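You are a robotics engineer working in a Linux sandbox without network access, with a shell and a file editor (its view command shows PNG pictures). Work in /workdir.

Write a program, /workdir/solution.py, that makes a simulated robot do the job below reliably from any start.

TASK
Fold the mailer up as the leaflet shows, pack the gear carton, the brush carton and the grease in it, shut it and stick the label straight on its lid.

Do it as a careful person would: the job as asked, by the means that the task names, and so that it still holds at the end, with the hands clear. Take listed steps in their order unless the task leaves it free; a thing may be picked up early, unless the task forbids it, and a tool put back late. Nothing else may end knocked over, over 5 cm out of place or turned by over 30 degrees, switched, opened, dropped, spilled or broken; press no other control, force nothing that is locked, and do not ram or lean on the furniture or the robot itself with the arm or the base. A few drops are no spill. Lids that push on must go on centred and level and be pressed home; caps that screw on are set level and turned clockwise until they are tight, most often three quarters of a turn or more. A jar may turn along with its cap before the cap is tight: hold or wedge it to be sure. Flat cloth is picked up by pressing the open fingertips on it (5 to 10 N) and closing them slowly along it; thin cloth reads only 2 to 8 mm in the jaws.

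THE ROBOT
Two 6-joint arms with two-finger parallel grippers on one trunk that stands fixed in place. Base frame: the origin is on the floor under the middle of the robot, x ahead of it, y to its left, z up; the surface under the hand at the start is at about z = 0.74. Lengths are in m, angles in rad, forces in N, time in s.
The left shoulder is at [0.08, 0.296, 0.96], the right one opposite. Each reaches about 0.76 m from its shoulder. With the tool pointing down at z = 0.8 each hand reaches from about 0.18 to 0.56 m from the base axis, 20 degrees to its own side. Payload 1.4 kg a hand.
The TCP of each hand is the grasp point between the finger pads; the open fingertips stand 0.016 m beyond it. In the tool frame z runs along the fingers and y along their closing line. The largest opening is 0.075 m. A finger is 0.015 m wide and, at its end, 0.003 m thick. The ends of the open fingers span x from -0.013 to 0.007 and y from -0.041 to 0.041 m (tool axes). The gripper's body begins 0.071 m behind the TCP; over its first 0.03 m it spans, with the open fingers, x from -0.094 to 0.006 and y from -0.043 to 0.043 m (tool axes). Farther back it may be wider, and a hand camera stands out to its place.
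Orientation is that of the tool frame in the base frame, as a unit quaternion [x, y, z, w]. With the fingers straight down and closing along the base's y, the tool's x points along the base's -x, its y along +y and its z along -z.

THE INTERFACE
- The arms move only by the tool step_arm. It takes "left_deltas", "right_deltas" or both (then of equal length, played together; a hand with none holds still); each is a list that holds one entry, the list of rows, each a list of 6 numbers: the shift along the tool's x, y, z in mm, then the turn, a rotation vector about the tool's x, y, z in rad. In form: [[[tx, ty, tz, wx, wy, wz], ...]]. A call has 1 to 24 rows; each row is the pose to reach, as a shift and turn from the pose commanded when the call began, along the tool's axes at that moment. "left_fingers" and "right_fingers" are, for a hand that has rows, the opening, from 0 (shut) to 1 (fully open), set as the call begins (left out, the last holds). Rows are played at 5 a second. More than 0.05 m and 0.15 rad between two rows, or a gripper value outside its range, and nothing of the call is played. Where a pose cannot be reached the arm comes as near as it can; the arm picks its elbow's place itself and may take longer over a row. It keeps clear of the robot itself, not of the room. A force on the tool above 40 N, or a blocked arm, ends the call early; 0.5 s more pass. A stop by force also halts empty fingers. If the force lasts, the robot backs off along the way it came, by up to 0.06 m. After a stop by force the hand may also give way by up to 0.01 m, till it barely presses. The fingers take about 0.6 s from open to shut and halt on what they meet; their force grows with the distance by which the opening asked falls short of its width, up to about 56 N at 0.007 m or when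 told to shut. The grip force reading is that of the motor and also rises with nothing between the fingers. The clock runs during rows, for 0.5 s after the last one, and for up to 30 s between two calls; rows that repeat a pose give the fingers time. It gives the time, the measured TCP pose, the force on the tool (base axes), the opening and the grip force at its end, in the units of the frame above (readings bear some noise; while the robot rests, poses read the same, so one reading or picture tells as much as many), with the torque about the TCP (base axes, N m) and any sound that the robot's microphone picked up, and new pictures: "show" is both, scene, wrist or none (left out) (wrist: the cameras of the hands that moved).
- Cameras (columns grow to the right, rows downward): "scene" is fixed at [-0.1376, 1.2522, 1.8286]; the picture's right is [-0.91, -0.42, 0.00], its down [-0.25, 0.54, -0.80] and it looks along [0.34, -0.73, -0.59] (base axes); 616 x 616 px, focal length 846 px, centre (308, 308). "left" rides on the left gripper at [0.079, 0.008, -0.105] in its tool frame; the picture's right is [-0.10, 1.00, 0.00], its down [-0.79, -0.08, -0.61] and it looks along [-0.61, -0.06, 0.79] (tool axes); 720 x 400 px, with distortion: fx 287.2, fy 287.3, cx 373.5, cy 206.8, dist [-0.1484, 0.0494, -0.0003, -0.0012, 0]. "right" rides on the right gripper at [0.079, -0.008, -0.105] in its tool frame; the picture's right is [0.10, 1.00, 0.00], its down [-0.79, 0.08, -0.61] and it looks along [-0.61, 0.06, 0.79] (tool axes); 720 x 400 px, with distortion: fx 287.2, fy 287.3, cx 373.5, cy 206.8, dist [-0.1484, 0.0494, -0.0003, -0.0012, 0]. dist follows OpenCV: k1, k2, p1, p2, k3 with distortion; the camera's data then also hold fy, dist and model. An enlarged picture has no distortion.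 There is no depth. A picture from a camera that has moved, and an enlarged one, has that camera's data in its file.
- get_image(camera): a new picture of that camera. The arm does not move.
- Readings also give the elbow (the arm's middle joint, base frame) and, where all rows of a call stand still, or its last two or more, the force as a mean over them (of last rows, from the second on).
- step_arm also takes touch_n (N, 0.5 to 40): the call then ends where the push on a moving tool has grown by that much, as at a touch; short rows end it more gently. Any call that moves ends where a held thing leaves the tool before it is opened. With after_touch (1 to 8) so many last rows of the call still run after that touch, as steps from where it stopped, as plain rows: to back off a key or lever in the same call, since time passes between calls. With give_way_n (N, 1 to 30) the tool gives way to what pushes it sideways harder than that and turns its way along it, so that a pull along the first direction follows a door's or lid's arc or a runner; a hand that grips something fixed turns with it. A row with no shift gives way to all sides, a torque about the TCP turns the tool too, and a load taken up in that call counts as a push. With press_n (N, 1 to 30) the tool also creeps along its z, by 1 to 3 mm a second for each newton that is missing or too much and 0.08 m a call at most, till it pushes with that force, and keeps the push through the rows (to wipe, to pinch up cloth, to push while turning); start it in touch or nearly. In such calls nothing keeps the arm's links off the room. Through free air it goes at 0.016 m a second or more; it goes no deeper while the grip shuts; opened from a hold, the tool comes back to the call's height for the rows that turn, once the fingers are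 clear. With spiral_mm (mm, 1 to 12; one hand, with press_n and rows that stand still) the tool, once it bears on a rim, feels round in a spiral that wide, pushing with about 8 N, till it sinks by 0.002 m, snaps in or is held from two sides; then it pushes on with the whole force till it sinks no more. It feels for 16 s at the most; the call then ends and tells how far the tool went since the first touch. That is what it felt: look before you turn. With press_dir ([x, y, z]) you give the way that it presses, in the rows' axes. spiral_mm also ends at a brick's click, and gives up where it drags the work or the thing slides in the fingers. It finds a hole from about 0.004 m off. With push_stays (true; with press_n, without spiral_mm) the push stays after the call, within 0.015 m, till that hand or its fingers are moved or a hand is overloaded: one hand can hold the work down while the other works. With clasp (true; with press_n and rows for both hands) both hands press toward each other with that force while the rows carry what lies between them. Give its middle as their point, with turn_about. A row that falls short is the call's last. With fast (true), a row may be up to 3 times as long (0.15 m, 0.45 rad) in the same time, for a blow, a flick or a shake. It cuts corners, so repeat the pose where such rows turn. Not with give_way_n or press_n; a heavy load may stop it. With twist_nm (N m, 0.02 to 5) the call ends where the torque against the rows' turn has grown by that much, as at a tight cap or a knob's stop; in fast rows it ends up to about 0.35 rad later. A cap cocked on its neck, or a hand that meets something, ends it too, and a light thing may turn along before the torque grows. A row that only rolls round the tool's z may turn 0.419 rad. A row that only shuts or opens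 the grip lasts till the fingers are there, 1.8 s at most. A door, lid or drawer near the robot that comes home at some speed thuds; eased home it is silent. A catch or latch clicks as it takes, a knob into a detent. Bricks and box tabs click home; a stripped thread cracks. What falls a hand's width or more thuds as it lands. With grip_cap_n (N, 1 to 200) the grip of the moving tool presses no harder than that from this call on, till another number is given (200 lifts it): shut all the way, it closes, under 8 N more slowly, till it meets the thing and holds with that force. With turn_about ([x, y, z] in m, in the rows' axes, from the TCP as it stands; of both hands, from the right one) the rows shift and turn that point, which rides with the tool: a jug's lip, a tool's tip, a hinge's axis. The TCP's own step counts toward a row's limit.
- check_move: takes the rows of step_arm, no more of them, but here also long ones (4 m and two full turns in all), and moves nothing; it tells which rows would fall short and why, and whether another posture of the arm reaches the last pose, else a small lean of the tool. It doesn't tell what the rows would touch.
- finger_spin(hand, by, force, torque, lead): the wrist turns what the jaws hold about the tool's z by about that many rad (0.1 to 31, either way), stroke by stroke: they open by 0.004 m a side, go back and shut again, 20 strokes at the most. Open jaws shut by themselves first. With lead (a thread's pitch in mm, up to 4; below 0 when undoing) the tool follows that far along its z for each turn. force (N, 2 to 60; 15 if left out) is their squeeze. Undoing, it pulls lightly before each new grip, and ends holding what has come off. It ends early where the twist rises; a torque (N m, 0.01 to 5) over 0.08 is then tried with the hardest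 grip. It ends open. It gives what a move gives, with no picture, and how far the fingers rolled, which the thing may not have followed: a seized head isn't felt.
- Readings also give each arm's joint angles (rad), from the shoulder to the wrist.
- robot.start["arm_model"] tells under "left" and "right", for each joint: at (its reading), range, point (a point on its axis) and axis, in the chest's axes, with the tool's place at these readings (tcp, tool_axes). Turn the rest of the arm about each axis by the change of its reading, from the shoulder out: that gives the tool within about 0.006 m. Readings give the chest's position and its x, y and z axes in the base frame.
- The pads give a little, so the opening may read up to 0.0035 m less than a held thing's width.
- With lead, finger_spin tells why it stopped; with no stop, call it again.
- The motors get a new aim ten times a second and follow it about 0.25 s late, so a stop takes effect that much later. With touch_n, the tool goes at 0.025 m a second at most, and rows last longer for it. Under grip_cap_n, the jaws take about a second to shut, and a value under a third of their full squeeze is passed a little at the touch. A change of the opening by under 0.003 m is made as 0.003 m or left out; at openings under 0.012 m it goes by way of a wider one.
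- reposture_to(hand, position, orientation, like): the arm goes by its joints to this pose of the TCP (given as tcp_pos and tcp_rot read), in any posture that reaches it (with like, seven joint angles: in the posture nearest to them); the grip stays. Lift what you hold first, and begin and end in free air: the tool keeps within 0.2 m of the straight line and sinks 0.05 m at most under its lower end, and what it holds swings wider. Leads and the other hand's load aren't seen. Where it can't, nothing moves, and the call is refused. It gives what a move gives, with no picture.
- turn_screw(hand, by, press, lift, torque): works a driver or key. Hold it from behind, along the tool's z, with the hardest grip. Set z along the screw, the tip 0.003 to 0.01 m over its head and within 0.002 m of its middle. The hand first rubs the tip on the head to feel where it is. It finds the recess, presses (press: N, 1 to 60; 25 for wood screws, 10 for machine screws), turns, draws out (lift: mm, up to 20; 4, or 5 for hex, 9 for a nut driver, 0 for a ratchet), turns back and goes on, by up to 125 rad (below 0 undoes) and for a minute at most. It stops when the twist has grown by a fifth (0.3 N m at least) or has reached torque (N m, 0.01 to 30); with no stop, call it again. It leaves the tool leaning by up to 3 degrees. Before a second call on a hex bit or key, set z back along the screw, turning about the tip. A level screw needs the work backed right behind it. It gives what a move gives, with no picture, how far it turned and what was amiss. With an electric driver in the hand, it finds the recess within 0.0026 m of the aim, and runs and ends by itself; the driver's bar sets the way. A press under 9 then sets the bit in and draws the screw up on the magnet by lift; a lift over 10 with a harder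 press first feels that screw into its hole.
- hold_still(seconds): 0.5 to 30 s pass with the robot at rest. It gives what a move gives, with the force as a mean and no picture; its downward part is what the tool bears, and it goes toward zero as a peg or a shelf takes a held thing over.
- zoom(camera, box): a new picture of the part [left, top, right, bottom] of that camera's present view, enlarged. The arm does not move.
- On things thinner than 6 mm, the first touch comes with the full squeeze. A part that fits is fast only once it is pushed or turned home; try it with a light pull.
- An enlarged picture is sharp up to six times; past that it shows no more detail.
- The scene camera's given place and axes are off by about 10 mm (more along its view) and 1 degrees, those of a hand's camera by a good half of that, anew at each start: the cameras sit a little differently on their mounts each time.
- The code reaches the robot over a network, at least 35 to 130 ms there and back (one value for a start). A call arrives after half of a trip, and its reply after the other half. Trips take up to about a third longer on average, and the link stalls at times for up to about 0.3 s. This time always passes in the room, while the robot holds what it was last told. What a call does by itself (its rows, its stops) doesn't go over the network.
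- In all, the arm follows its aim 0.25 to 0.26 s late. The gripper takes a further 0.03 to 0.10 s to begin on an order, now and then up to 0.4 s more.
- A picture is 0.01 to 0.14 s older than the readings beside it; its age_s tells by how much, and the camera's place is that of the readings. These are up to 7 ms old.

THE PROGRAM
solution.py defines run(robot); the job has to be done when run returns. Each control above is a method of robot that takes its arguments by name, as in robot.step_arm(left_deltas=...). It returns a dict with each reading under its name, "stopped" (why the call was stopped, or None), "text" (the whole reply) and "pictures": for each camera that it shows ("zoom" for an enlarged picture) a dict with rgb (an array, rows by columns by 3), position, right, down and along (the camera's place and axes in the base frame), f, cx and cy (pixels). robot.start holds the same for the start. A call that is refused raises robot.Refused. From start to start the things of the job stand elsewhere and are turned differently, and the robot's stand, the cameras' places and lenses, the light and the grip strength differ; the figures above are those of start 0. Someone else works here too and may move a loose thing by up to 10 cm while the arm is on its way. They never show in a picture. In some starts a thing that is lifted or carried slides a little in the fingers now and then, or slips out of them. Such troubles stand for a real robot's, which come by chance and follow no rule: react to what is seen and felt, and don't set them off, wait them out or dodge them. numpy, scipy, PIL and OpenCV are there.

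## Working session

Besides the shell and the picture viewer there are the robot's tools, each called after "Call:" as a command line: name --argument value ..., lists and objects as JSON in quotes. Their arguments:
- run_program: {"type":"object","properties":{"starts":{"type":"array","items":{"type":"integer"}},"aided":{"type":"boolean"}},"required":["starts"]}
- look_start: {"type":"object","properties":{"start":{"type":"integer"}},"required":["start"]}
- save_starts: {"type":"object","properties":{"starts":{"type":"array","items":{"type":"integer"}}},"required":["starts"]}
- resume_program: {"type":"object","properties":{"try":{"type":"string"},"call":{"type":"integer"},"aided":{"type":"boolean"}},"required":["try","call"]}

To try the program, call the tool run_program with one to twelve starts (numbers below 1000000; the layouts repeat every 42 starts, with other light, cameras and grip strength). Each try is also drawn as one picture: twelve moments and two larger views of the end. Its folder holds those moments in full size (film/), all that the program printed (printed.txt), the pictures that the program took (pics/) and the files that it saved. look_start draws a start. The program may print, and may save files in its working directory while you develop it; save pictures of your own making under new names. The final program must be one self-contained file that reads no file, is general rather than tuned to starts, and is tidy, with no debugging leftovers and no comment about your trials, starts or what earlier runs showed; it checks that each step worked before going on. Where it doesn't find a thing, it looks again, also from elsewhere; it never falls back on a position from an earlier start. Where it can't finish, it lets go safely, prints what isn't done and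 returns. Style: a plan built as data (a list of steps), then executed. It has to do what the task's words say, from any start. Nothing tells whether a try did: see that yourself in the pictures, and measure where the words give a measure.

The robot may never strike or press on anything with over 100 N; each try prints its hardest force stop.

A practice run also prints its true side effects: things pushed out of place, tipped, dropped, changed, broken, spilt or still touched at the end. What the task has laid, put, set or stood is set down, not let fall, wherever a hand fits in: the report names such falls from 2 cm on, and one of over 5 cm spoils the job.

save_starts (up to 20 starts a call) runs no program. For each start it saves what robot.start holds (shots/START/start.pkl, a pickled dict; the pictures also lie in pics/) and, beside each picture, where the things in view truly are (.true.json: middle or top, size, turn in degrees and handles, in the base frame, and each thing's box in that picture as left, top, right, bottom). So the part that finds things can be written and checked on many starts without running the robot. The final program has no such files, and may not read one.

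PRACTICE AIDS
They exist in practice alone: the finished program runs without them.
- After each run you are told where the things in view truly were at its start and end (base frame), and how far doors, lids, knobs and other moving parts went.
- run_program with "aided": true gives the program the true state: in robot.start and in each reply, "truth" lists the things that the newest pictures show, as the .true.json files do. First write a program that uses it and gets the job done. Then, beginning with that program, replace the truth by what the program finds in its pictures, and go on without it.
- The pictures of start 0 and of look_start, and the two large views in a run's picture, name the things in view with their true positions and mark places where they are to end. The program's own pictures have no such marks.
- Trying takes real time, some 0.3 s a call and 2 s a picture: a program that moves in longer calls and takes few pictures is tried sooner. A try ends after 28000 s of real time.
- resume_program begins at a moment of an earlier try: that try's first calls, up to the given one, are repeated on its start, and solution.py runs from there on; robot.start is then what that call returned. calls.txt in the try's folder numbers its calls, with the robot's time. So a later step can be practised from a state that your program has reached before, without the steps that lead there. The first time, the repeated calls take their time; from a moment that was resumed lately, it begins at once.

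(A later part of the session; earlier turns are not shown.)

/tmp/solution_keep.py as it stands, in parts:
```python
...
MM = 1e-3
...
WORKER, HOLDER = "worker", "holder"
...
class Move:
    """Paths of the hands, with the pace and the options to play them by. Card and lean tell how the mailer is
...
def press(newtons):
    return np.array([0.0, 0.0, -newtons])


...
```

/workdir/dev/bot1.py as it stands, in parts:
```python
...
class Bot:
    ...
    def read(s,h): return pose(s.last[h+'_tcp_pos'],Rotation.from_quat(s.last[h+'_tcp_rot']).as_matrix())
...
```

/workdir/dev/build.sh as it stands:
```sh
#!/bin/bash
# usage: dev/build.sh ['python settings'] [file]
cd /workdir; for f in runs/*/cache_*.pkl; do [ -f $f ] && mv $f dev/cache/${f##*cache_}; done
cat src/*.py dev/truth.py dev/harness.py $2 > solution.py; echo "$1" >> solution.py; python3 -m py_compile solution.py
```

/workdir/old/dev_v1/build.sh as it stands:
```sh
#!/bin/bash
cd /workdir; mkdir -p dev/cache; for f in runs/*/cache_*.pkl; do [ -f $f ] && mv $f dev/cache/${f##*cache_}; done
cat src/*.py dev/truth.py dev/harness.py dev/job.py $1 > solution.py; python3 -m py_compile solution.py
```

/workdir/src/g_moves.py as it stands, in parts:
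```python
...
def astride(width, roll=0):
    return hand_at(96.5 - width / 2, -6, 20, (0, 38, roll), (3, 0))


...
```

```bash
cd /workdir; cat src/hh_grasp.py src/i_route.py src/j_pilot.py; cat dev/x_lock.py dev/lk.sh
```

```text
# ---------------------------------------------------------------- gripping the items and the label

PACKER, LABELLER, PACK_PITCH = "left", "right", 20
Grasp = namedtuple("Grasp", "hand tip width skew")
Pinch = namedtuple("Pinch", "cast slope skew")


def item_grasps(hand, size, packing):
    """Grasps in an item's frame. To go into the box, a carton is gripped by its ends.
    The jaws may come at its sides askew: it turns square to them as they shut."""
    facings = range(0, 360, 30) if size[0] == size[1] else (90, 270) if packing else (0, 90, 180, 270)
    leans = [(PACK_PITCH, 0)] if packing else [(-20, 0), (5, 0), (20, 0), (35, 0), (45, 0), (45, 10), (45, -10)]
    return [Grasp(hand, pose(UP * (5 + pitch / 15 + abs(roll) / 5) * MM, hand_axes(facing - 90, pitch, -roll)),
                  size[int(facing % 180 != 90)], flat_pose(0, 0, skew * DEG))
            for facing in facings for pitch, roll in leans
            for skew in ((0,) if size[0] == size[1] or facing % 180 else (0, -25, 25))]


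def grasp_margins(room, name, grasp, places, boxes, angles):
    """The margins of a grasp for each of these places of the item and each of these poses of the mailer."""
    margins = np.ones((len(places), len(boxes)))
    others = [item.block for other, item in room.items.items() if other != name]
    card = [block for block in card_blocks(angles) if block.top > 0.008]
    for rise in (0, 70):
        q, leeway = room.postures(grasp.hand, raised(places @ grasp.tip, rise))
        margins = np.minimum(margins, leeway[:, None])
        alive = margins.max(1) > 0
        if alive.any():
            balls = room.arms[grasp.hand].linkage.balls(q[alive], hand_balls(opening_for(grasp.width)))
            local = np.repeat(balls[:, None, 4:], len(boxes), 1)
            local[..., :3] = (local[..., :3] - boxes[:, None, :3, 3]) @ boxes[:, :3, :3]
            to_card = least_gaps(card, local.reshape(-1, *local.shape[2:])).reshape(-1, len(boxes))
            to_room = np.minimum(room.gaps(balls), 2 * least_gaps(others, balls))
            margins[alive] = np.minimum(np.minimum(margins[alive], to_card), to_room[:, None])
    return margins


def packing_margins(room, name, places, boxes, angles):
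    return np.max([grasp_margins(room, name, grasp, places, boxes, angles)
                   for grasp in item_grasps(PACKER, room.items[name].size, True)], 0)


def picking_margin(room, name, grasp):
    return grasp_margins(room, name, grasp, (room.items[name].frame @ grasp.skew)[None], room.box[None], room.angles)[0, 0]


def side_place(room, name, box, angles, sweeps):
    """A grasp, and a place to take an item to that is clear of the sweeps (rehearsals with poses of the mailer)
    and from which it can be packed with the mailer at this pose and these angles."""
    item = room.items[name]
    grid = np.mgrid[room.edge + 0.06:0.66:0.025, -0.05:0.6:0.025, 0:np.pi:np.pi / 8].reshape(3, -1).T
    places = pose(-UP * CARD / 2) @ flat_poses(grid[grid[:, 0] > 0.23])
    margins = packing_margins(room, name, places, box[None], angles)[:, 0]
    for other, thing in room.items.items():
        if other != name:
            margins = np.minimum(margins, np.linalg.norm(places[:, :2, 3] - thing.frame[:2, 3], axis=1) - 0.085)
    places, margins = places[margins > 0], margins[margins > 0]
    for rehearsal, boxes in sweeps:
        for local in np.linalg.inv(places) @ boxes[:, None]:
            margins = np.minimum(margins, rehearsal.footprint_margins(Thing(np.eye(4), item.size), local))
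    places, margins, best = places[margins > 0], margins[margins > 0], (np.inf, None, None)
    distances = np.linalg.norm(places[:, :2, 3] - item.frame[:2, 3], axis=1)
    for grasp in [grasp for hand in HANDS for grasp in item_grasps(hand, item.size, False)]:
        picking = picking_margin(room, name, grasp)
        if picking > 0 and len(places):
            putting = grasp_margins(room, name, grasp, places, room.box[None], room.angles)[:, 0]
            oddness = abs(heading(grasp.skew)) + 3 * abs(grasp.tip[2, 1]) + max(0.0, grasp.tip[2, 0])
            costs = penalty(picking) + penalty(np.minimum(margins, putting)) + 0.3 * distances + oddness
            best = min(best, (costs.min(), grasp, places[costs.argmin()]), key=lambda way: way[0])
    if best[1] is None:
        raise Failed(f"the {name} can't be gripped where it lies")
    return best[1:]


def label_pinch_for(room):
    """The flattest and straightest pinch with which the hand gets at the label."""
    bare = copy(room)
    bare.feeder = None

    def cost(pinch):
        margin = Rehearsal(pinch.cast.moves(take_label_moves(pinch.slope, pinch.skew))).margins(bare, room.label[None])[0]
        return 2 * penalty(margin) + ((pinch.slope - 40) / 20) ** 2 + (pinch.skew / 40) ** 2 + 0.05 * (pinch.cast.side < 0)

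    return min((Pinch(Cast(LABELLER, side), slope, skew) for side in (1, -1) for slope in (40, 50, 60, 70)
                for skew in (0, -15, -30, -45, 15)), key=cost)


# ---------------------------------------------------------------- where on the bench each phase is done
# The hands reach each fold only with the mailer at certain places, so it is carried about between the phases.

Grip = namedtuple("Grip", "cast hold")
Leg = namedtuple("Leg", "grip boxes rehearsal")
Stop = namedtuple("Stop", "legs grip box rehearsal")
SET_ASIDE_COST = 3.0


def after(angles, moves):
    """The crease angles that these moves leave."""
    for move in moves:
        angles = {**angles, **move.card}
    return angles


def rehearse(grip, steps, angles, support=FLOOR_CORNERS):
    """A rehearsal of taking a hold, doing these steps and letting go."""
    seen = grip.cast.angles(angles)
    moves = grip.hold.take(seen) if grip.hold else []
    for step in steps:
        moves += step.moves(after(seen, moves), grip.hold)
    moves += grip.hold.leave(after(seen, moves)) if grip.hold else []
    return Rehearsal(grip.cast.moves(moves), angles, support)


class Router:
    """Finds the cheapest way through the phases on a grid of places round the box's present one."""
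    STRIDE = np.array([0.02, 0.02, 7.5 * DEG])

    def __init__(self, room, phases):
        self.room, self.phases, angles = room, phases, room.angles
        here = np.r_[room.box[:2, 3], heading(room.box)]
        low = np.minimum(np.ceil(([0.24, -0.2] - here[:2]) / 0.02), 0).astype(int)
        high = np.maximum(np.floor(([0.58, 0.26] - here[:2]) / 0.02), 0).astype(int)
        cells = np.moveaxis(np.mgrid[low[0]:high[0] + 1, low[1]:high[1] + 1, :48], 0, -1)
        self.boxes, self.start = flat_poses(here + cells * self.STRIDE), (-low[0], -low[1], 0)
        self.layers, self.rehearsals, packed = [], [], set()
        for phase in phases:
            items = {name: item for name, item in room.items.items() if name not in packed}
            ways = {grip: rehearse(grip, phase.steps_left(grip, angles), angles) for grip in phase.grips}
            carries = {grip: rehearse(grip, [], angles, FLOOR_CORNERS / 2) for grip in phase.carriers}
            for rehearsal in carries.values() if phase is phases[0] else ():
                rehearsal.excuse(room)
            self.rehearsals.append((ways, carries))
            self.layers.append([{grip: self.margins(rehearsal, items, phase.packs, angles) for grip, rehearsal in ways.items()},
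                                {grip: self.margins(rehearsal, items, (), angles) for grip, rehearsal in carries.items()}])
            angles, packed = next(iter(ways.values())).end, packed | set(phase.packs)

    def margins(self, rehearsal, items, packs, angles):
        """Maps of the margin to the room, and to each loose item."""
        boxes = self.boxes.reshape(-1, 4, 4)
        maps = {None: rehearsal.margins(self.room, boxes)}
        alive = maps[None] > 0
        for name, item in items.items():
            maps[name] = np.ones(len(boxes))
            if alive.any():
                maps[name][alive] = rehearsal.footprint_margins(item, boxes[alive])
                if name in packs:
                    picking = packing_margins(self.room, name, item.frame[None], boxes[alive], angles)[0]
                    maps[name][alive] = np.minimum(maps[name][alive], picking)
        return {name: values.reshape(self.boxes.shape[:3]) for name, values in maps.items()}

    @staticmethod
    def spread(value, toll):
        """From each cell, the least cost of carrying the box on to any cell and paying the value there."""
        cost = np.where(np.isfinite(toll), value + toll, np.inf)
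        while True:
            less = np.minimum(cost, minimum_filter(cost, 3, mode=("nearest", "nearest", "wrap")) + toll)
            if (less == cost).all():
                return cost
            cost = less

    def descend(self, cost, final, cell):
        cells = [cell]
        while cost[cells[-1]] < final[cells[-1]]:
            near = cells[-1] + np.mgrid[-1:2, -1:2, -1:2].reshape(3, -1).T
            near[:, 2] %= cost.shape[2]
            near = near[((near >= 0) & (near < cost.shape)).all(1)]
            cells.append(tuple(near[cost[tuple(near.T)].argmin()]))
        return cells

    def solve(self, aside):
        """Cost and stops of the best way, with these items out of it."""
        def cost_of(maps):
            return penalty(np.min([values for name, values in maps.items() if name not in aside], 0))

        value, trail = np.zeros(self.boxes.shape[:3]), []
        for phase, (ways, carries) in reversed(list(zip(self.phases, self.layers))):
            doing = {grip: 4 * cost_of(maps) for grip, maps in ways.items()}
            values, rounds = [value + np.min(list(doing.values()), 0)], []
            tolls = {grip: 0.02 + 0.3 * cost_of(maps) for grip, maps in carries.items()}
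            for _ in range(phase.regrips if tolls else 0):
                costs = {grip: self.spread(values[-1], toll) for grip, toll in tolls.items()}
                totals = {grip: cost + 3 * tolls[grip] + (0.2 if grip in ways else grip.hold.effort) for grip, cost in costs.items()}
                rounds.append((costs, totals))
                values.append(np.min([values[-1], *totals.values()], 0))
            trail.append((doing, values, rounds, tolls))
            value = values[-1]
        cell, stops = self.start, []
        if not np.isfinite(value[cell]):
            return np.inf, None
        for (doing, values, rounds, tolls), (ways, carries) in zip(reversed(trail), self.rehearsals):
            legs = []
            for before, (costs, totals) in reversed(list(zip(values, rounds))):
                grip = min(totals, key=lambda grip: totals[grip][cell])
                if totals[grip][cell] < before[cell]:
                    cells = self.descend(costs[grip], before + tolls[grip], cell)
                    legs.append(Leg(grip, np.array([self.boxes[cell] for cell in cells]), carries[grip]))
                    cell = cells[-1]
            grip = min(doing, key=lambda grip: doing[grip][cell])
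            stops.append(Stop(legs, grip, self.boxes[cell], ways[grip]))
        return value[self.start], stops

    def best(self):
        """The stops, None if there is no way, and the items that have to be set aside for them."""
        names = tuple(self.room.items)
        least, stops = self.solve(names)
        best = (least + SET_ASIDE_COST * len(names), stops, names)
        for count in range(len(names)):
            for aside in combinations(names, count):
                if least + SET_ASIDE_COST * count < best[0] - 0.5:
                    cost, stops = self.solve(aside)
                    best = min(best, (cost + SET_ASIDE_COST * count, stops, aside), key=lambda way: way[0])
        return best[1:]


# ---------------------------------------------------------------- through free air

ROOMY = 0.035
JOINT_WEIGHTS = np.array([1.0, 1.0, 0.8, 0.6, 0.6, 0.5])
NO_LOAD = np.zeros((0, 4))
ITEM_LOAD = np.array([(x, y, -5, 14) for x in (-12, 12) for y in (-16, 16)]) * MM
LABEL_LOAD = np.array([(x, 0, z, 14) for x in (-16, 16) for z in (10, 35, 58)]) * MM


def in_wrist_view(cameras, points):
    """For each pose of a hand's camera, which points it sees past its own fingers."""
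    local = (points - cameras[:, None, :3, 3]) @ cameras[:, :3, :3]
    x, y = np.moveaxis(local[..., :2] / np.maximum(local[..., 2:], 1e-3), -1, 0)
    return (np.abs(x) < 1.25) & (y > -0.68) & (y < 0.55) & (np.abs(x) > 0.6 * y + 0.03)


class Pilot:
    """Takes the hands from place to place, clear of the room and of each other."""

    def __init__(self, rig, room, scene_eye):
        self.rig, self.room, self.scene_eye = rig, room, scene_eye
        self.loads, self.ceiling = {name: NO_LOAD for name in HANDS}, BENCH
        self.random = np.random.default_rng(0)

    def bulk(self, name, q=None, width=0.0):
        arm = self.rig.arms[name]
        q, width = (arm.posture[None], arm.width) if q is None else (q, width)
        return arm.linkage.balls(q, np.vstack([hand_balls(width), self.loads[name]]), whole=True)

    def gaps(self, name, q, width=0.0):
        """The least gap to anything in each of these postures."""
        balls = self.bulk(name, q, width)
        lower, upper = balls[:, :-len(UPPER_ARM)], balls[:, -len(UPPER_ARM):]
        over_shoulder = np.linalg.norm(lower[:, ARM_BALLS - 1, :2] - self.rig.arms[name].linkage.foot, axis=1) - 0.08
        return np.min([least_gaps(self.room.blocks + self.room.loose_blocks, lower[:, 2:]),
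                       (lower[..., 2] - lower[..., 3]).min(1) - self.ceiling, over_shoulder,
                       ball_gaps(lower[:, 3:], self.bulk(other_hand(name))) - 0.012, ball_gaps(lower[:, ARM_BALLS:], upper)], 0)

    @staticmethod
    def along(corners, count):
        """Postures at even steps along each of these broken lines."""
        shares = np.linspace(0, corners.shape[1] - 1, count)
        k = np.minimum(shares.astype(int), corners.shape[1] - 2)
        return corners[:, k] + (shares - k)[:, None] * (corners[:, k + 1] - corners[:, k])

    def way(self, name, first, last, width):
        """Corners of a clear and short way between two postures."""
        arm = self.rig.arms[name]
        ends = self.gaps(name, np.array([first, last]), width)
        low = np.min([arm.linkage.low + arm.errors[:6] + [0.15, 0.15, 0.15, 0.15, 0.35, 0.15], first, last], 0)
        high = np.max([arm.linkage.high + arm.errors[:6] - [0.15, 0.15, 0.15, 0.15, 0.35, 0.15], first, last], 0)

        def rate(ways):
            q = self.along(ways, 37)
            gaps = self.gaps(name, q.reshape(-1, 6), width).reshape(len(ways), -1)
            steps = np.linalg.norm(np.diff(q, axis=1) * JOINT_WEIGHTS, axis=2)
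            gone = np.c_[np.zeros(len(ways)), steps.cumsum(1)]
            wanted = np.minimum(ROOMY, np.minimum(ends[0] + 0.12 * gone, ends[1] + 0.12 * (gone[:, -1:] - gone)))
            short = np.maximum(wanted - gaps, 0)[:, 1:] / 0.008
            safe = (gaps > np.minimum(0.003, ends.min() - 0.003)).all(1)
            return gone[:, -1] + (short ** 2 * steps).sum(1) + 5 * ~safe, short.max(1), safe

        ways = np.linspace(first, last, 4)[None]
        for attempt in range(16):
            costs, short, safe = rate(ways)
            k = costs.argmin()
            if safe[k] and (short[k] < (0.6 if attempt < 2 else 1.2) or attempt > 4):
                return ways[k]
            ways = np.repeat(ways[k][None], 48, 0)
            spread = self.random.choice([0.05, 0.12, 0.25, 0.5], (47, 1, 1)) / JOINT_WEIGHTS
            ways[1:, 1:3] += spread * (self.random.normal(size=(47, 1, 6)) + self.random.normal(size=(47, 2, 6))) / 2
            if attempt == 0:
                for row, rise in enumerate((40, 80, 130, 180), 1):
                    ways[row, 1:3] = arm.linkage.joints(raised(arm.linkage.tips(np.array([first, last])), rise))
            ways = np.where(np.isnan(ways), ways[0], ways).clip(low, high)
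        raise Failed(f"the {name} hand finds no free way")

    def path(self, name, goal, width):
        """Fingertip poses, a row apart, that lead to the goal."""
        arm = self.rig.arms[name]
        last = arm.linkage.joints(goal[None])[0]
        if not np.isfinite(last).all():
            raise Failed(f"the {name} hand can't reach {np.round(goal[:3, 3], 3)}")
        first = arm.linkage.joints(arm.aim[None])[0]
        first = first if np.abs(first - arm.posture).max() < 0.3 else arm.posture
        if np.abs(last - first).max() < 0.12:
            return [goal]
        q = self.along(self.way(name, first, last, width)[None], 151)[0]
        tips = arm.linkage.tips(q)
        steps = np.array([twist(inverse(a) @ b) for a, b in zip(tips, tips[1:])])
        rows = np.max([np.linalg.norm(steps[:, :3], axis=1) / 0.034, np.linalg.norm(steps[:, 3:], axis=1) / 0.098,
                       np.abs(np.diff(q, axis=0)).max(1) / 0.14], 0).cumsum()
        marks = np.linspace(0, rows[-1], int(np.ceil(rows[-1])) + 1)[1:-1]
        return [tips[k] for k in np.searchsorted(rows, marks) + 1] + [goal]

    def fly(self, name, goal, width=None, rest=1):
        arm = self.rig.arms[name]
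        carrying = len(self.loads[name]) > 0
        fingers = {} if carrying or width is None else {name: width}
        self.rig.move({name: self.path(name, goal, max(arm.width, width or 0.0))}, 0.04, fingers, rest, carrying)

    def hiding(self, name, q, points):
        """The share of these points that the arm hides from the scene camera in each posture."""
        return balls_hide(self.bulk(name, q), np.tile(self.scene_eye, (len(q), 1)), points).mean(1)

    def effort(self, name, q):
        return np.linalg.norm((q - self.rig.arms[name].posture) * JOINT_WEIGHTS, axis=1)

    def distance_to_box(self, name):
        return np.linalg.norm((self.rig.arms[name].tip - self.room.box)[:3, 3])

    def usable(self, name, tips, gap, most):
        """Some of these poses that the hand can take with this gap to everything, and their postures."""
        q, margin = self.room.postures(name, tips)
        keep = np.flatnonzero(margin > 0.012)[:4 * most]
        keep = keep[self.gaps(name, q[keep]) > gap][:most] if len(keep) else keep
        return tips[keep], q[keep]

    def outlooks(self, name, target, nearest, farthest, most=150):
        """Poses from which the hand's camera looks at a place from all round."""
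        count = 3000
        azimuth, roll = self.random.uniform(-np.pi, np.pi, (2, count))
        slant = np.arccos(self.random.uniform(0.55, 1, count))
        axes = turns(2, azimuth) @ turns(1, np.pi - slant) @ turns(2, roll)
        cameras = np.tile(np.eye(4), (count, 1, 1))
        cameras[:, :3, 3] = target - axes[:, :, 2] * self.random.uniform(nearest, farthest, (count, 1))
        cameras[:, :3, :3] = axes @ turns(0, -self.random.uniform(0.2, 0.4, count))
        arm = self.rig.arms[name]
        return self.usable(name, np.concatenate([arm.aim[None], cameras @ inverse(arm.camera)]), 0.028, most)

    def vantage(self, name, points, nearest, farthest, tried=()):
        """The pose from which the hand's camera sees these points best, while the scene camera sees them too.
        It keeps away from the places that the camera has tried."""
        tips, q = self.outlooks(name, points.mean(0), nearest, farthest)
        if not len(tips):
            raise Failed(f"the {name} hand finds no place to look from")
        cameras = tips @ self.rig.arms[name].camera
        eyes = cameras[:, :3, 3]
        seen = in_wrist_view(cameras, points) & ~balls_hide(self.bulk(other_hand(name)), eyes, points)
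        if self.room.box is not None:
            stack = self.room.box @ panel_stack(self.room.angles)
            seen &= np.array([card_hits(stack, eye, points)[1] > -3 * MM for eye in eyes])
        worth = seen.mean(1) - 0.35 * self.hiding(name, q, points) - 0.07 * self.effort(name, q) \
            - 0.6 * np.linalg.norm(eyes - points.mean(0), axis=1) \
            - sum(5 * (0.14 - np.linalg.norm(eyes - eye, axis=1)).clip(0) for eye in tried)
        best = np.argsort(-worth)[:16]
        direct = self.along(np.stack([np.tile(self.rig.arms[name].posture, (len(best), 1)), q[best]], 1), 10)
        gaps = self.gaps(name, direct.reshape(-1, 6)).reshape(len(best), -1)
        return tips[best[(worth[best] - 8 * (np.minimum(gaps[:, 0], 0.02) - gaps.min(1)).clip(0, 0.04)).argmax()]]

    def berth(self, name):
        """A pose out at the arm's own side that leaves the scene camera its view of the bench."""
        side = self.rig.arms[name].side
        tips = np.array([pose([0.06 + reach * np.cos(swing * DEG), side * (0.3 + reach * np.sin(swing * DEG)), height],
                              tool_axes(side * swing, lean, side * swing))
                         for swing in (55, 70, 85) for reach in (0.22, 0.3, 0.38) for height in (0.9, 0.96) for lean in (0, 25)])
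        tips, q = self.usable(name, tips, 0.03, len(tips))
        bench = np.array([(x, y, BENCH + 0.04) for x in np.linspace(0.26, 0.6, 8) for y in np.linspace(-0.35, 0.4, 16)])
        return tips[(self.hiding(name, q, bench) + 0.02 * np.abs(q[:, 0] - LEVEL[0])).argmin()]
def log_verify2(job,r,name,move,tip,push):
    a=job.rig.arms[name]
    if PHASE[0].startswith('roll') and a.width<0.03 and name not in job.holders and a.width>0.002:
        s='left' if 'left' in PHASE[0] else 'right'; t=SPY.angles()
        now={NAMES[k] for k in SPY.now if k in NAMES}
        o,tp,i=t[s+' outer'],t[s+' top'],t[s+' inner']
        P=apply(panel_frames({'right outer':o,'right top':tp,'right inner':i})['right inner'],[0.2152,0,0])*1e3
        say('            ',' '.join(f"{short(k)}={t[k]:.1f}{'' if k in now else '*'}" for k in [s+' outer',s+' top',s+' inner',s+' front ear',s+' back ear','front','back']),'tab',fmt(P[::2],2),'grip',job.rig.reply.get(name+'_gripper_force'))
wrap_method(Job,'verify',after=log_verify2)
Foreman.margin=lambda s:1
#!/bin/bash
# lock parts of the newest log
cd /workdir; d=${1:-$(ls -d runs/* | tail -1)}; awk '/  do |^##|take|carry|route/{p=0} /do lock_side/{p=1} p||/^##|^!!!!/' $d/log.txt | sed -E 's/; the commanded.*//' | cut -c1-150
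```

```bash
cd /workdir; dev/build.sh "SETBACKS=[1]; REAL_LIMIT=420; STOP_AT='pack'" dev/x_lock.py; ls runs | tail -12; dev/lk.sh runs/084_start26 | grep -v "w[345][0-9]\." | head -80
```

```text
077_start29
077_start32
077_start34
077_start38
077_start7
078_start26
079_start26
080_start26
081_start26
082_start26
083_start26
084_start26
## roll and lock the left wall | call 305 t 667 pics 0 cpu 1 real 0
  do lock_side_moves  L-1 WallPinch try 0 328
     . 337 L [-82 -2 21] m[-1 -1 1] F[-0 -1 -0] w27.0 li=58 box[-0.6 1.2 -0.1]
             lo=90.4 lt=98.7 li=58.1 lfe=92.3 lbe=90.0 front=89.3 back=86.1 tab [63.95 4.38] grip 0.7
   !! 338 stopped in row 2 (left hand): the held thing left the tool
     . 340 L [-85 -4 22] m[-0 0 0] F[0 0 -1] w23.0 li=80 lfe=89 lt=83 lbe=89 box[-1.0 1.7 0.2]
             lo=88.7 lt=83.2 li=80.1 lfe=89.4 lbe=89.3 front=89.0 back=85.7 tab [70.14 4.74] grip 1.3
     . 341 L [-86 -3 22] m[-1 -1 -0] F[-0 -0 -1] w19.7 li=84 box[-1.0 1.7 0.2]
             lo=89.6 lt=81.7 li=84.5 lfe=90.0 lbe=89.5 front=89.0 back=85.7 tab [72.88 3.77] grip 3.3
   !! 342 stopped in row 2 (left hand): the held thing left the tool
   >> 342 heard: click, click
     . 344 L [-91 -4 21] m[1 1 1] F[-0 -0 0] w14.0 li=99 lt=80 box[-3.4 2.4 1.5]
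             lo=89.6 lt=80.5 li=98.6 lfe=89.5 lbe=89.5 front=88.6 back=85.7* tab [85.61 2.18] grip 0.1
     . 345 L [-92 -4 21] m[2 0 1] F[-0 -0 1] w24.0  box[-3.4 2.4 1.5]
             lo=89.6 lt=80.6 li=98.6 lfe=89.5 lbe=89.5 front=88.6 back=85.7* tab [85.71 2.17] grip 0.1
     . 346 L [-92 -2 101] m[1 -2 1] F[0 -0 0] w24.0  box[-3.4 2.4 1.5]
             lo=89.6 lt=80.6 li=98.6 lfe=89.5 lbe=89.5 front=88.6 back=85.7* tab [85.71 2.17] grip 0.0
   measure [349, 350, 351] [461 -18 20] moved[-3.2 0.4 1.6] 0.7s sc 292 ag 0.86 err[0.1 -1.7 -0.1] lfe=95(90) lo=90(90) lt=78(81) li=94(99)
## roll and lock the right wall | call 351 t 752 pics 9 cpu 5 real 122
## end call 351 t 752 pics 9 cpu 5 real 122
```

```bash
cd /workdir; for r in 078 079 080 081 082 083; do echo "== $r"; dev/lk.sh runs/${r}_start26 | grep -v "w[345][0-9]\." | grep -E "^ +\. |>>|do lock" | cut -c1-100 | head -14; done
```

```text
== 078
  do lock_side_moves  L-1 WallPinch try 0 329
     . 338 L [-83 -2 21] m[-0 -1 1] F[0 -1 -1] w26.5 li=59 box[-0.6 1.0 0.2]
   >> 339 heard: click, click
     . 341 L [-87 -7 20] m[0 3 2] F[-0 1 -1] w19.2 lfe=90 li=99 lt=81 box[-2.1 1.9 0.8]
     . 342 L [-90 -6 20] m[-0 2 2] F[-0 0 1] w24.3  box[-2.1 1.9 0.8]
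     . 343 L [-91 -5 99] m[0 2 2] F[-0 -0 1] w24.3  box[-2.1 1.9 0.8]
== 079
  do lock_side_moves  L-1 WallPinch try 0 329
     . 338 L [-82 -2 20] m[-1 -2 2] F[-0 -1 0] w26.7 li=59 box[-0.7 0.5 0.0]
     . 339 L [-84 -2 20] m[-1 -1 1] F[-0 -1 0] w23.5 li=68 lt=94 lbe=90 box[-0.7 0.5 0.0]
     . 342 L [-86 -3 22] m[-1 -1 -1] F[0 0 -1] w19.2 li=90 lfe=89 lt=78 box[-0.9 1.1 0.3]
     . 345 L [-90 -4 22] m[1 1 0] F[0 0 -0] w14.0 li=106 lt=70 box[-2.1 2.5 0.9]
     . 346 L [-91 -4 22] m[1 0 -0] F[0 0 -0] w10.8 li=109 box[-2.1 2.5 0.9]
     . 347 L [-91 -4 22] m[1 0 -0] F[0 0 -0] w10.8  box[-2.1 2.5 0.9]
     . 348 L [-92 -4 22] m[1 -0 0] F[-0 -0 0] w8.9 li=111 box[-2.1 2.5 0.9]
     . 349 L [-92 -4 22] m[1 -0 0] F[-0 -0 0] w8.9  box[-2.1 2.5 0.9]
     . 350 L [-92 -3 22] m[1 -1 -0] F[-0 -0 0] w9.2  box[-2.1 2.5 0.9]
     . 351 L [-91 -4 22] m[0 0 -0] F[0 0 -0] w24.0 li=106 box[-2.1 2.5 0.9]
     . 352 L [-91 -4 101] m[0 0 1] F[-0 -0 0] w24.0  box[-2.1 2.5 0.9]
     . 360 L [-88 5 73] m[1 0 1] F[-0 -0 0] w4.1  box[1.5 1.0 -0.2]
     . 362 L [-88 4 67] m[0 0 -1] F[0 0 -1] w4.1 lt=61 li=66 lo=85 box[1.5 1.0 -0.2]
== 080
== 081
  do lock_side_moves  L-1 WallPinch try 0 328
     . 337 L [-82 -2 20] m[-1 -1 2] F[-0 -1 -0] w26.7 li=59 box[-0.6 0.9 0.1]
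     . 340 L [-85 -5 21] m[-0 1 1] F[-0 0 -1] w22.7 li=79 lfe=89 lt=85 box[-1.6 1.0 0.5]
     . 341 L [-86 -4 21] m[-1 1 1] F[-0 0 -1] w19.2 li=87 lt=80 box[-1.4 0.9 0.4]
     . 344 L [-90 -4 22] m[0 0 0] F[0 0 -0] w14.0 li=106 lt=70 box[-2.2 2.7 0.8]
     . 345 L [-91 -4 22] m[1 -0 0] F[0 -0 -0] w11.9  box[-2.2 2.7 0.8]
     . 346 L [-91 -4 22] m[1 -0 0] F[0 -0 -0] w11.6  box[-2.2 2.7 0.8]
     . 347 L [-92 -4 22] m[2 -0 0] F[0 0 -0] w9.2 li=111 box[-2.2 2.7 0.8]
     . 348 L [-92 -4 22] m[1 -0 0] F[0 -0 -0] w9.2  box[-2.2 2.7 0.8]
     . 349 L [-92 -3 23] m[1 -1 -1] F[-0 -0 0] w9.5  box[-2.2 2.7 0.8]
     . 350 L [-90 -3 23] m[-1 -1 -1] F[-0 -0 0] w24.3 li=97 box[-2.2 2.7 0.8]
     . 351 L [-90 -3 101] m[-1 -0 1] F[-0 -0 0] w24.3 li=62 lt=54 lo=52 lbe=86 box[-2.2 2.7 0.8]
  do lock_side_moves  L-1 WallPinch try 1 356
     . 359 L [-96 -5 40] m[1 1 -0] F[0 0 -0] w74.0  box[-0.3 1.2 0.1]
== 082
  do lock_side_moves  L-1 WallPinch try 0 328
     . 337 L [-82 -2 21] m[-1 -1 1] F[-0 -1 0] w26.7 li=59 box[-0.6 1.2 0.0]
     . 340 L [-84 -4 21] m[-1 0 0] F[-0 -0 -1] w23.2 li=68 lfe=91 lt=94 box[-0.9 1.5 0.6]
     . 343 L [-86 -3 23] m[-1 -1 -1] F[-0 -0 -1] w17.3 li=92 lt=77 box[-1.2 2.4 0.6]
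     . 344 L [-88 -1 23] m[-1 -3 -2] F[-0 -1 0] w14.9 li=99 lt=72 box[-1.2 2.4 0.6]
     . 345 L [-88 -1 23] m[-2 -2 -1] F[-0 -0 0] w14.9  box[-1.2 2.4 0.6]
     . 346 L [-89 -1 23] m[-2 -2 -6] F[0 1 -2] w14.6  box[-1.2 2.4 0.6]
     . 347 L [-89 -1 23] m[-2 -3 -12] F[1 2 -5] w14.6  box[-1.2 2.4 0.6]
     . 348 L [-89 -1 23] m[-2 -3 -17] F[1 4 -7] w14.6  box[-1.2 2.4 0.6]
     . 349 L [-89 -1 22] m[-2 -3 -16] F[1 3 -9] w14.6  box[-1.2 2.4 0.6]
     . 350 L [-88 -0 21] m[-2 -4 -14] F[1 2 -12] w14.9 li=101 box[-1.0 2.4 0.5]
     . 351 L [-88 -5 11] m[-3 1 -2] F[-1 0 -0] w24.0 lfe=89 li=91 lt=78 box[-1.0 2.4 0.5]
     . 352 L [-90 -6 100] m[-1 2 2] F[-0 1 0] w24.0 li=56 lt=56 lo=52 box[-1.1 2.0 1.0]
  do lock_side_moves  L-1 WallPinch try 1 357
== 083
```

```bash
cd /workdir; cat > dev/x_lock2.py <<'E'
exec(open('/workdir/dev/x_lock.py').read()) if False else None
_ls=lock_side_moves
def lock_side_moves(angles):
    m=_ls(angles)
    k=[i for i,x in enumerate(m) if x.fingers.get(WORKER)==0.019][0]
    extra=[Move({WORKER:(astride(w),press(0))},0.003,{WORKER:w*MM},clicks=2,rest=3) for w in (16,)]
    return m[:k+1]+extra+m[k+1:]
E
cat dev/x_lock.py dev/x_lock2.py | grep -v "^exec" > /tmp/x.py
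dev/build.sh "SETBACKS=[1]; REAL_LIMIT=420; STOP_AT='roll and lock the right'" /tmp/x.py; cat dev/harness.py
```

```text
import sys,types,time,io,traceback,hashlib
SINGLES=['FLOOR_PIN','FLAP_PIN','WALL_PINCH','TUCK_PINCH','BACKSTOP','CLASP','NO_PUSH','NO_LOAD']
def _singles(): return {**{n:globals()[n] for n in SINGLES},'B0':BRIDGES[0],'B1':BRIDGES[1]}
class Pk(pickle.Pickler):
    def persistent_id(s,o):
        if isinstance(o,Spy): return 'spy'
        if isinstance(o,(type,types.FunctionType)) and globals().get(o.__name__) is o: return 'g:'+o.__name__
        for n,v in s.singles.items():
            if v is o: return n
class Upk(pickle.Unpickler):
    def persistent_load(s,k): return globals().get('SPY') if k=='spy' else globals()[k[2:]] if k[:2]=='g:' else _singles()[k]
def dump(o,path):
    with open(path,'wb') as f: p=Pk(f); p.singles=_singles(); p.dump(o)
def load(path): return Upk(open(path,'rb')).load()
def say(*a):
    with open('log.txt','a') as f: print(*a,file=f)
def short(k): return ''.join(w[0] for w in k.split()) if ' ' in k else k
def fmt(v,d=0): return '['+' '.join(f'{x:.{d}f}' for x in v)+']'
class Spy:
    def __init__(s,robot,n=0):
        s._r=robot; s.n=n; s.start=robot.start; s.Refused=robot.Refused; s.truth={}; s.pics=0; s.seen(robot.start)
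    def seen(s,r):
        s.now={t['name']:t for t in r.get('truth',[])}; s.truth.update(s.now); s.t=r.get('t',getattr(s,'t',0))
    def __getattr__(s,name):
        def call(**kw):
            if time.time()-T0>REAL_LIMIT: raise KeyboardInterrupt
            r=getattr(s._r,name)(**kw); s.n+=1; s.seen(r); s.pics+=name in('zoom','get_image')
            if r.get('stopped'): say('   !!',s.n,r['stopped'][:90])
            for line in r['text'].split('\n'):
                if 'sound' in line or 'heard' in line or 'click' in line or 'thud' in line or 'reach' in line: say('   >>',s.n,line[:120])
            return r
        return call
    def angles(s): return {NAMES[k]:t['now'] for k,t in s.truth.items() if k in NAMES}
def tbox(job,th=None):
    th=SPY.truth if th is None else th
    if 'mailer' not in th: return None
    keep={n:t for n,t in SPY.now.items() if n=='mailer' or NAMES.get(n) in('front','back','left outer','right outer')}
    T=true_box(keep) if len(keep)>=3 and 'mailer' in keep else flat_pose(*th['mailer']['centre'][:2],th['mailer']['yaw']*DEG,0.7414)
    T=getattr(job,'gauge',np.eye(4))@T; T[2,3]=BENCH+CARD/2; return T
def pos(T): return fmt([T[0,3]*1e3,T[1,3]*1e3,wrap(heading(T)+np.pi/2)/DEG])
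def off(A,B): D=inverse(A)@B; return fmt(np.r_[D[:2,3]*1e3,heading(D)/DEG],1)
def wrap_method(cls,name,before=None,after=None):
    old=getattr(cls,name)
    def new(s,*a,**k):
        if before: before(s,*a,**k)
        r=old(s,*a,**k)
        if after: after(s,r,*a,**k)
        return r
    setattr(cls,name,new)
def tag_view(rig,view,*a,**k): view.call=SPY.n; view.truth=dict(SPY.now)
wrap_method(Rig,'look',after=tag_view); wrap_method(Rig,'zoom',after=tag_view)
EXPECT={}
def angle_text(a,ref=None):
    return ' '.join(f'{short(k)}={v:.0f}' for k,v in a.items() if abs(v-EXPECT.get(k,0))>1.5)
def log_verify(job,name,move,tip,push):
    if 'DRY' in globals(): return
    a=job.rig.arms[name]; B=job.room.box; t=''
    if SPY.now:
        now={NAMES[k]:v['now'] for k,v in SPY.now.items() if k in NAMES}; t=angle_text(now); EXPECT.update({k:v for k,v in now.items() if abs(v-EXPECT.get(k,0))>1.5})
        if 'mailer' in SPY.now: t+=' box'+off(B,tbox(job))+(f" tilt {SPY.now['mailer'].get('tilt')}" if SPY.now['mailer'].get('tilt') else '')
    say('     .',SPY.n,name[0].upper(),fmt(apply(inverse(B),a.tip[:3,3])*1e3+[0,0,1.4]),'m'+fmt(B[:3,:3].T@(a.aim-a.tip)[:3,3]*1e3),'F'+fmt(B[:3,:3].T@a.force),f'w{a.width*1e3:.1f}',t)
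wrap_method(Job,'verify',before=log_verify)
def record(job,kind,views,**more):
    if 'DRY' in globals(): return
    rec=dict(kind=kind,n=SPY.n,views=[dict(call=v.call,camera=v.camera,frame=v.frame,truth=v.truth) for v in views],box=job.room.box,angles=dict(job.room.angles),
        balls={h:job.pilot.bulk(h)[0] for h in HANDS},tips={h:a.tip for h,a in job.rig.arms.items()},widths={h:a.width for h,a in job.rig.arms.items()},
        tbox=tbox(job),tangles=SPY.angles(),gauge=getattr(job,'gauge',None),holders=job.holders,phase=PHASE[0],items={k:v.frame for k,v in job.room.items.items()},label=job.room.label,**more)
    with open('records.pkl','ab') as f: pickle.dump(rec,f)
PHASE=['']
_measure=Job.measure
class FakeFit:
    def unseen(s,c): return []
def measure(job,sightings,creases=()):
    if 'DRY' in globals(): return FakeFit()
    views=[s.view for s in sightings]
    record(job,'measure',views,creases=list(creases),locked=set(job.locked),vballs=[s.balls for s in sightings],doubts=[s.doubt for s in sightings]); before=job.room.box
    t0=time.process_time(); fit=_measure(job,sightings,creases); text=f'{time.process_time()-t0:.1f}s '
    text+=f'sc {fit.score:.0f} ag {fit.agreement:.2f} '+''.join(f'?{short(k)} ' for k in fit.unseen(creases)) if fit else 'UNSOUND '
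    if SPY.truth:
        ta=SPY.angles(); text+='err'+off(tbox(job),job.room.box)+' '+' '.join(f'{short(k)}={v:.0f}({ta[k]:.0f})' for k,v in job.room.angles.items() if k in ta and (abs(v-ta[k])>4 or k in creases))
    else: text+=' '.join(f'{short(k)}={v:.0f}' for k,v in job.room.angles.items() if k in creases)
    say('   measure',[v.call for v in views],pos(job.room.box),'moved'+off(before,job.room.box),text)
    return fit
Job.measure=measure
def log_locate(job,r,item):
    t=SPY.truth.get(item); say('   located',item,item in job.packed,t and hasattr(job,'gauge') and fmt(apply(inverse(tbox(job)),apply(job.gauge,t['centre']))*1e3),t and t.get('tilt'))
wrap_method(Job,'locate',after=log_locate)
_sol=Stick.seen_on_lid
def sol(job):
    r=_sol(job); say('   on lid',None if r is None else off(np.eye(4),r),SPY.n); return r
Stick.seen_on_lid=staticmethod(sol)
def describe(grip): return f"{grip.cast.worker[0].upper()}{grip.cast.side:+d} {type(grip.hold).__name__ if grip.hold else '-'}"
def log_route(f,r):
    say(f'   route {time.process_time()-f.t0:.1f}s from',pos(f.job.room.box))
    for ph,st in list(zip(f.plan,f.stops))[:ROUTE_LINES[0]]: say('       ',ph.title[:30].ljust(30),describe(st.grip),pos(st.box),f'{st.rehearsal.margins(f.job.room,st.box[None])[0]*1e3:.0f}',[describe(l.grip)+f' {len(l.boxes)}' for l in st.legs] or '')
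    ROUTE_LINES[0]=3
ROUTE_LINES=[20]
wrap_method(Foreman,'route',before=lambda f:setattr(f,'t0',time.process_time()),after=log_route)
def checkpoint(f):
    title=f.plan[0].title
    if title!=PHASE[0]:
        PHASE[0]=title; say(f'## {title} | call {SPY.n} t {SPY.t:.0f} pics {SPY.pics} cpu {time.process_time():.0f} real {time.time()-T0:.0f}')
        if STOP_AT and title.startswith(STOP_AT): raise KeyboardInterrupt
        if 'DRY' not in globals() and SAVE:
            for st in f.stops:
                for r in [st.rehearsal]+[l.rehearsal for l in st.legs]: r.fields={}
            rp=f.job.rig.reply; f.job.rig.reply=None; dump((f.job,f.stops,len(f.plan),SPY.n,SPY.truth),f'ck_{SPY.n}.pkl'); f.job.rig.reply=rp
wrap_method(Foreman,'arrive',before=checkpoint)
wrap_method(Job,'take',before=lambda j,g:g!=j.grip and g.hold and say('  take',describe(g),SPY.n))
wrap_method(Job,'carry',before=lambda j,l:say('  carry to',pos(l.boxes[-1]),SPY.n))
wrap_method(Job,'set_aside',before=lambda j,n,*a:say('  set aside',n,SPY.n),after=lambda j,r,n,*a:say('  put at',pos(j.room.items[n].frame)))
wrap_method(Job,'feel',after=lambda j,r,*a:say('   felt',fmt(r[:3,3]*1e3,1),SPY.n))
_jf=Arm.joints_for
def jf(s,tip,near):
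    q,m=_jf(s,tip,near)
    if m<0.03: say('   reach',s.name,round(m,3),fmt(q,2),'near',fmt(near,2),'ideal',fmt(s.linkage.joints(tip[None])[0],2),'err',fmt(s.errors[:6],2))
    return q,m
Arm.joints_for=jf
wrap_method(Job,'let_go',before=lambda j:say('  let go',SPY.n))
def log_notice(j,r,name,view):
    t=view.truth.get(name); T=j.room.label@pose([0,0.04,0]) if name=='label' and r else j.room.items[name].frame if r else None
    say('   notice',name,view.call,r and pos(T),off(j.gauge@flat_pose(*t['centre'][:2],t['yaw']*DEG),T) if r and t and hasattr(j,'gauge') else '')
wrap_method(Job,'notice',after=log_notice)
for c_ in(Fold,Pack,Stick): wrap_method(c_,'perform',before=lambda s,j,g,a:say('  do',getattr(getattr(s,'script',None),'__name__',getattr(s,'item','label')),getattr(s,'fixed','') or '',describe(g),'try',a,SPY.n))
_print=print
def print(*a,**k):
    if 'file' in k: return _print(*a,**k)
    say('!!!!',*a); _print(str(a[0])[:120]); SETBACKS[0]-=1
    if SETBACKS[0]<=0: raise KeyboardInterrupt
_get_ready=get_ready
def get_ready(job):
    if RESUME: return
    key=hashlib.md5(np.array(SPY.start['pictures']['scene']['position']).tobytes()).hexdigest()[:8]+'.pkl' if CACHE else ''
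    if CACHE and os.path.exists('/workdir/dev/cache/'+key):
        old=load('/workdir/dev/cache/'+key)
        for h,a in job.rig.arms.items(): a.mount=old.rig.arms[h].mount; a.set_errors(old.rig.arms[h].errors); a.resync()
        job.survey.__dict__.update({**old.survey.__dict__,'arms':job.rig.arms}); job.room.__dict__.update({**old.room.__dict__,'arms':job.rig.arms})
        job.pilot.ceiling=BENCH+0.06
        for h in HANDS: job.park(h)
        job.pilot.ceiling=BENCH; job.look('scene')
    else:
        _get_ready(job)
        if CACHE: rp=job.rig.reply; job.rig.reply=None; dump(job,'cache_'+key); job.rig.reply=rp
    if SPY.truth: job.gauge=job.room.box@inverse(true_box(SPY.truth)); say('gauge',off(true_box(SPY.truth),job.room.box))
    r=job.room; say('edge',round(r.edge,3),'leaflet',pos(r.leaflet.frame),r.leaflet.size.round(2),'pinch',label_pinch_for(r))
_run=run; _Job=Job; _Foreman=Foreman; RESUME=None; STOP_AT=None; SAVE=True; CK=None
def find_ck(st):
    import glob
    for f in sorted(glob.glob('/workdir/runs/*/ck_*.pkl'),reverse=True):
        n=f.split('ck_')[1][:-4]; c=os.path.dirname(f)+'/calls.txt'
        t=[float(l.split()[1]) for l in open(c) if l.split()[0]==n] if os.path.exists(c) else []
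        if t and abs(t[0]-st['t'])<0.11:
            r=load(f); job=r[0]; say('resumed',f)
            for s in('left','right'):
                if s+' outer' in job.locked: job.locked|={s+' front ear',s+' back ear'}; job.room.angles={**job.room.angles,s+' front ear':90,s+' back ear':90}
            return r
    raise Exception('no checkpoint at t=%s'%st['t'])
def run(robot):
    global SPY,T0,RESUME
    SPY=Spy(robot); T0=time.time()
    if robot.start['t']>0:
        job,stops,count,SPY.n,truth=RESUME=find_ck(robot.start); SPY.truth={**truth,**SPY.truth}; job.rig.reply=robot.start
        for a in job.rig.arms.values(): a.set_errors(a.errors); a.unsure=False
        for h,a in job.rig.arms.items(): assert np.abs(a.read[:3,3]-robot.start[h+'_tcp_pos']).max()<0.002 or 'text' in robot.start,'wrong call'
        _Job.__new__=staticmethod(lambda cls,*a:job); _Job.__init__=lambda s,r:None
        def init(s,job,plan): s.job,s.plan,s.stops=job,list(plan)[-count:],(stops if KEEP_ROUTE else [])
        _Foreman.__init__=init
    try: _run(SPY)
    except KeyboardInterrupt: pass
    except Exception: say(traceback.format_exc()); raise
    finally: say(f'## end call {SPY.n} t {SPY.t:.0f} pics {SPY.pics} cpu {time.process_time():.0f} real {time.time()-T0:.0f}')
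KEEP_ROUTE=True; CACHE=False; REAL_LIMIT=1e9; SETBACKS=[99]
```

Call:
resume_program --try "077_start26" --call 305 --aided true

```text
start 26: the program ran to its end; ended at 757 s after 52 calls; force stops 0; side effects: sp box front is still touched; picture: runs/085_start26/film.png
truly, at the start (base frame, m): mailer middle [0.418, 0.045, 0.741], turned -93.0 degrees; gear carton middle [0.624, 0.252, 0.75], turned 67.0 degrees; mailer inside top [0.422, 0.045, 0.743], turned -93.0 degrees; brush carton middle [0.715, 0.164, 0.749], turned 35.0 degrees; grease middle [0.48, 0.373, 0.75], turned -124.0 degrees; label middle [0.507, -0.376, 0.815], turned -80.0 degrees; mailer left front ear middle [0.341, 0.164, 0.741], turned to -0.0 degrees (shut 90.0, open 0.0); mailer left outer wall middle [0.425, 0.168, 0.741], turned to -0.0 degrees (shut 90.0, open 0.0); mailer left wall top middle [0.427, 0.2, 0.741], turned to 0.0 degrees (shut 90.0, open 0.0); mailer left inner wall middle [0.429, 0.232, 0.741], turned to 0.0 degrees (shut 90.0, open 0.0); mailer front wall middle [0.333, 0.05, 0.741], turned to -0.0 degrees (shut 90.0, open 0.0); mailer right front ear middle [0.328, -0.065, 0.741], turned to -0.0 degrees (shut 90.0, open 0.0); mailer left back ear middle [0.509, 0.155, 0.741], turned to 0.0 degrees (shut 90.0, open 0.0); mailer right outer wall middle [0.412, -0.077, 0.741], turned to -0.0 degrees (shut 90.0, open 0.0); mailer right wall top middle [0.41, -0.109, 0.741], turned to 0.0 degrees (shut 90.0, open 0.0); mailer right inner wall middle [0.408, -0.141, 0.741], turned to 0.0 degrees (shut 90.0, open 0.0)
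truly, at the end (base frame, m): mailer middle [0.465, -0.015, 0.741], turned -71.0 degrees; gear carton middle [0.601, 0.306, 0.75], turned 112.0 degrees; mailer inside top [0.469, -0.013, 0.743], turned -71.0 degrees; brush carton middle [0.576, 0.431, 0.749], turned 73.0 degrees; grease middle [0.48, 0.373, 0.75], turned -124.0 degrees; label middle [0.507, -0.376, 0.815], turned -80.0 degrees; mailer right front ear middle [0.464, -0.109, 0.77], turned to 92.2 degrees (shut 90.0, open 0.0); mailer front wall middle [0.411, -0.034, 0.77], turned to 88.5 degrees (shut 90.0, open 0.0); mailer right back ear middle [0.526, -0.09, 0.77], turned to 87.5 degrees (shut 90.0, open 0.0); mailer right outer wall middle [0.505, -0.13, 0.742], turned to 0.6 degrees (shut 90.0, open 0.0); mailer right wall top middle [0.516, -0.161, 0.742], turned to -0.1 degrees (shut 90.0, open 0.0); mailer back wall middle [0.519, 0.004, 0.771], turned to 87.8 degrees (shut 90.0, open 0.0); mailer right lid wing middle [0.555, -0.092, 0.855], turned to 0.6 degrees (shut 90.0, open 0.0); mailer left wall top middle [0.435, 0.07, 0.8], turned to 80.0 degrees (shut 90.0, open 0.0); mailer right inner wall middle [0.527, -0.191, 0.743], turned to 0.2 degrees (shut 90.0, open 0.0); mailer lid middle [0.521, 0.005, 0.854], turned to 0.9 degrees (shut 90.0, open 0.0)
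truly, parts that move: mailer left front ear turns from 90 (shut) to 0 (open) degrees: -0 at the start, -0 to 93.1 on the way, 89.5 at the end; mailer left outer wall turns from 90 (shut) to 0 (open) degrees: -0 at the start, -0 to 90.5 on the way, 89.6 at the end; mailer left wall top turns from 90 (shut) to 0 (open) degrees: 0 at the start, 0 to 98.5 on the way, 80 at the end; mailer left inner wall turns from 90 (shut) to 0 (open) degrees: 0 at the start, 0 to 106 on the way, 99.2 at the end; mailer front wall turns from 90 (shut) to 0 (open) degrees: -0 at the start, -0 to 91.7 on the way, 88.5 at the end; mailer right front ear turns from 90 (shut) to 0 (open) degrees: -0 at the start, -0 to 92.2 on the way, 92.2 at the end; mailer left back ear turns from 90 (shut) to 0 (open) degrees: 0 at the start, 0 to 91.2 on the way, 89.5 at the end; mailer right outer wall turns from 90 (shut) to 0 (open) degrees: -0 at the start, -0 to 0.9 on the way, 0.6 at the end
```

```bash
cd /workdir; dev/lk.sh | grep -v "w[345][0-9]\."
```

```text
## roll and lock the left wall | call 305 t 667 pics 0 cpu 1 real 0
  do lock_side_moves  L-1 WallPinch try 0 329
     . 338 L [-82 -2 20] m[-1 -2 2] F[-0 -1 0] w26.7 li=59 box[-0.0 0.9 -0.1]
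             lo=90.3 lt=98.4 li=59.3 lfe=92.7 lbe=89.8 front=89.2 back=86.2 tab [64.78 4.13] grip 1.1
   !! 339 stopped in row 2 (left hand): the held thing left the tool
     . 341 L [-84 -4 22] m[-1 0 -0] F[-0 0 -1] w23.2 li=82 lfe=89 lt=81 box[-0.4 1.0 0.4]
             lo=88.6 lt=80.8 li=82.4 lfe=89.4 lbe=89.3 front=89.0 back=85.5 tab [70.10 5.09] grip 0.8
   !! 342 stopped in row 2 (left hand): the held thing left the tool
     . 344 L [-86 -3 23] m[-1 -0 -1] F[0 1 -2] w19.4 li=89 lt=78 box[-0.7 1.9 0.4]
             lo=88.9 lt=78.3 li=89.3 lfe=89.4 lbe=89.4 front=88.8 back=85.5* tab [74.35 4.07] grip 0.7
   !! 345 stopped in row 3 (left hand): the held thing left the tool
     . 347 L [-87 -2 23] m[-1 -1 -1] F[-0 -0 -0] w16.5 li=96 lt=75 box[-0.5 2.6 0.7]
             lo=89.1 lt=75.3 li=95.5 lfe=89.4 lbe=89.4 front=88.6 back=85.5* tab [77.55 3.71] grip 1.2
     . 348 L [-87 -2 23] m[-2 -2 -2] F[-0 -0 0] w14.6 li=100 lt=72 box[-0.5 2.6 0.7]
             lo=90.0 lt=72.0 li=100.0 lfe=89.7 lbe=89.6 front=88.6 back=85.5* tab [78.79 3.66] grip 6.4
     . 349 L [-91 -1 23] m[0 -2 -2] F[0 -0 -2] w8.9 li=106 lt=74 box[-0.5 2.6 0.7]
             lo=89.8 lt=74.2 li=106.0 lfe=89.5 lbe=89.5 front=88.1 back=85.5* tab [86.87 2.87] grip 21.9
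     . 350 L [-90 -3 23] m[-0 -1 -1] F[-0 0 -4] w9.5 li=104 lt=77 box[-0.5 2.6 0.7]
             lo=90.4 lt=76.6 li=103.7 lfe=90.0 lbe=90.0 front=88.2 back=85.5* tab [86.87 2.53] grip 23.8
   >> 351 heard: click, click
     . 351 L [-91 -3 23] m[1 -1 -1] F[-0 0 -3] w11.1 li=100 lt=80 box[-0.5 2.6 0.7]
             lo=90.4 lt=79.8 li=100.5 lfe=90.0 lbe=90.0 front=88.2 back=85.5* tab [86.79 2.16] grip 23.8
     . 352 L [-90 -5 21] m[-1 2 1] F[-0 0 -0] w24.0  box[-0.5 2.6 0.7]
             lo=89.6 lt=80.0 li=99.2 lfe=89.5 lbe=89.5 front=88.3 back=85.5* tab [85.72 2.24] grip 0.1
     . 353 L [-91 -4 100] m[-0 0 2] F[-0 -0 1] w24.0  box[-0.6 2.4 0.7]
             lo=89.6 lt=80.0 li=99.2 lfe=89.5 lbe=89.5 front=88.4 back=85.5* tab [85.72 2.24] grip 0.1
   measure [355, 356, 357] [463 -18 19] moved[-0.6 1.8 0.7] 0.9s sc 305 ag 0.87 err[-0.0 -0.6 0.0] lfe=96(90) lo=90(90) lt=73(80) li=87(99)
## roll and lock the right wall | call 357 t 756 pics 9 cpu 6 real 168
## end call 357 t 756 pics 9 cpu 6 real 168
```

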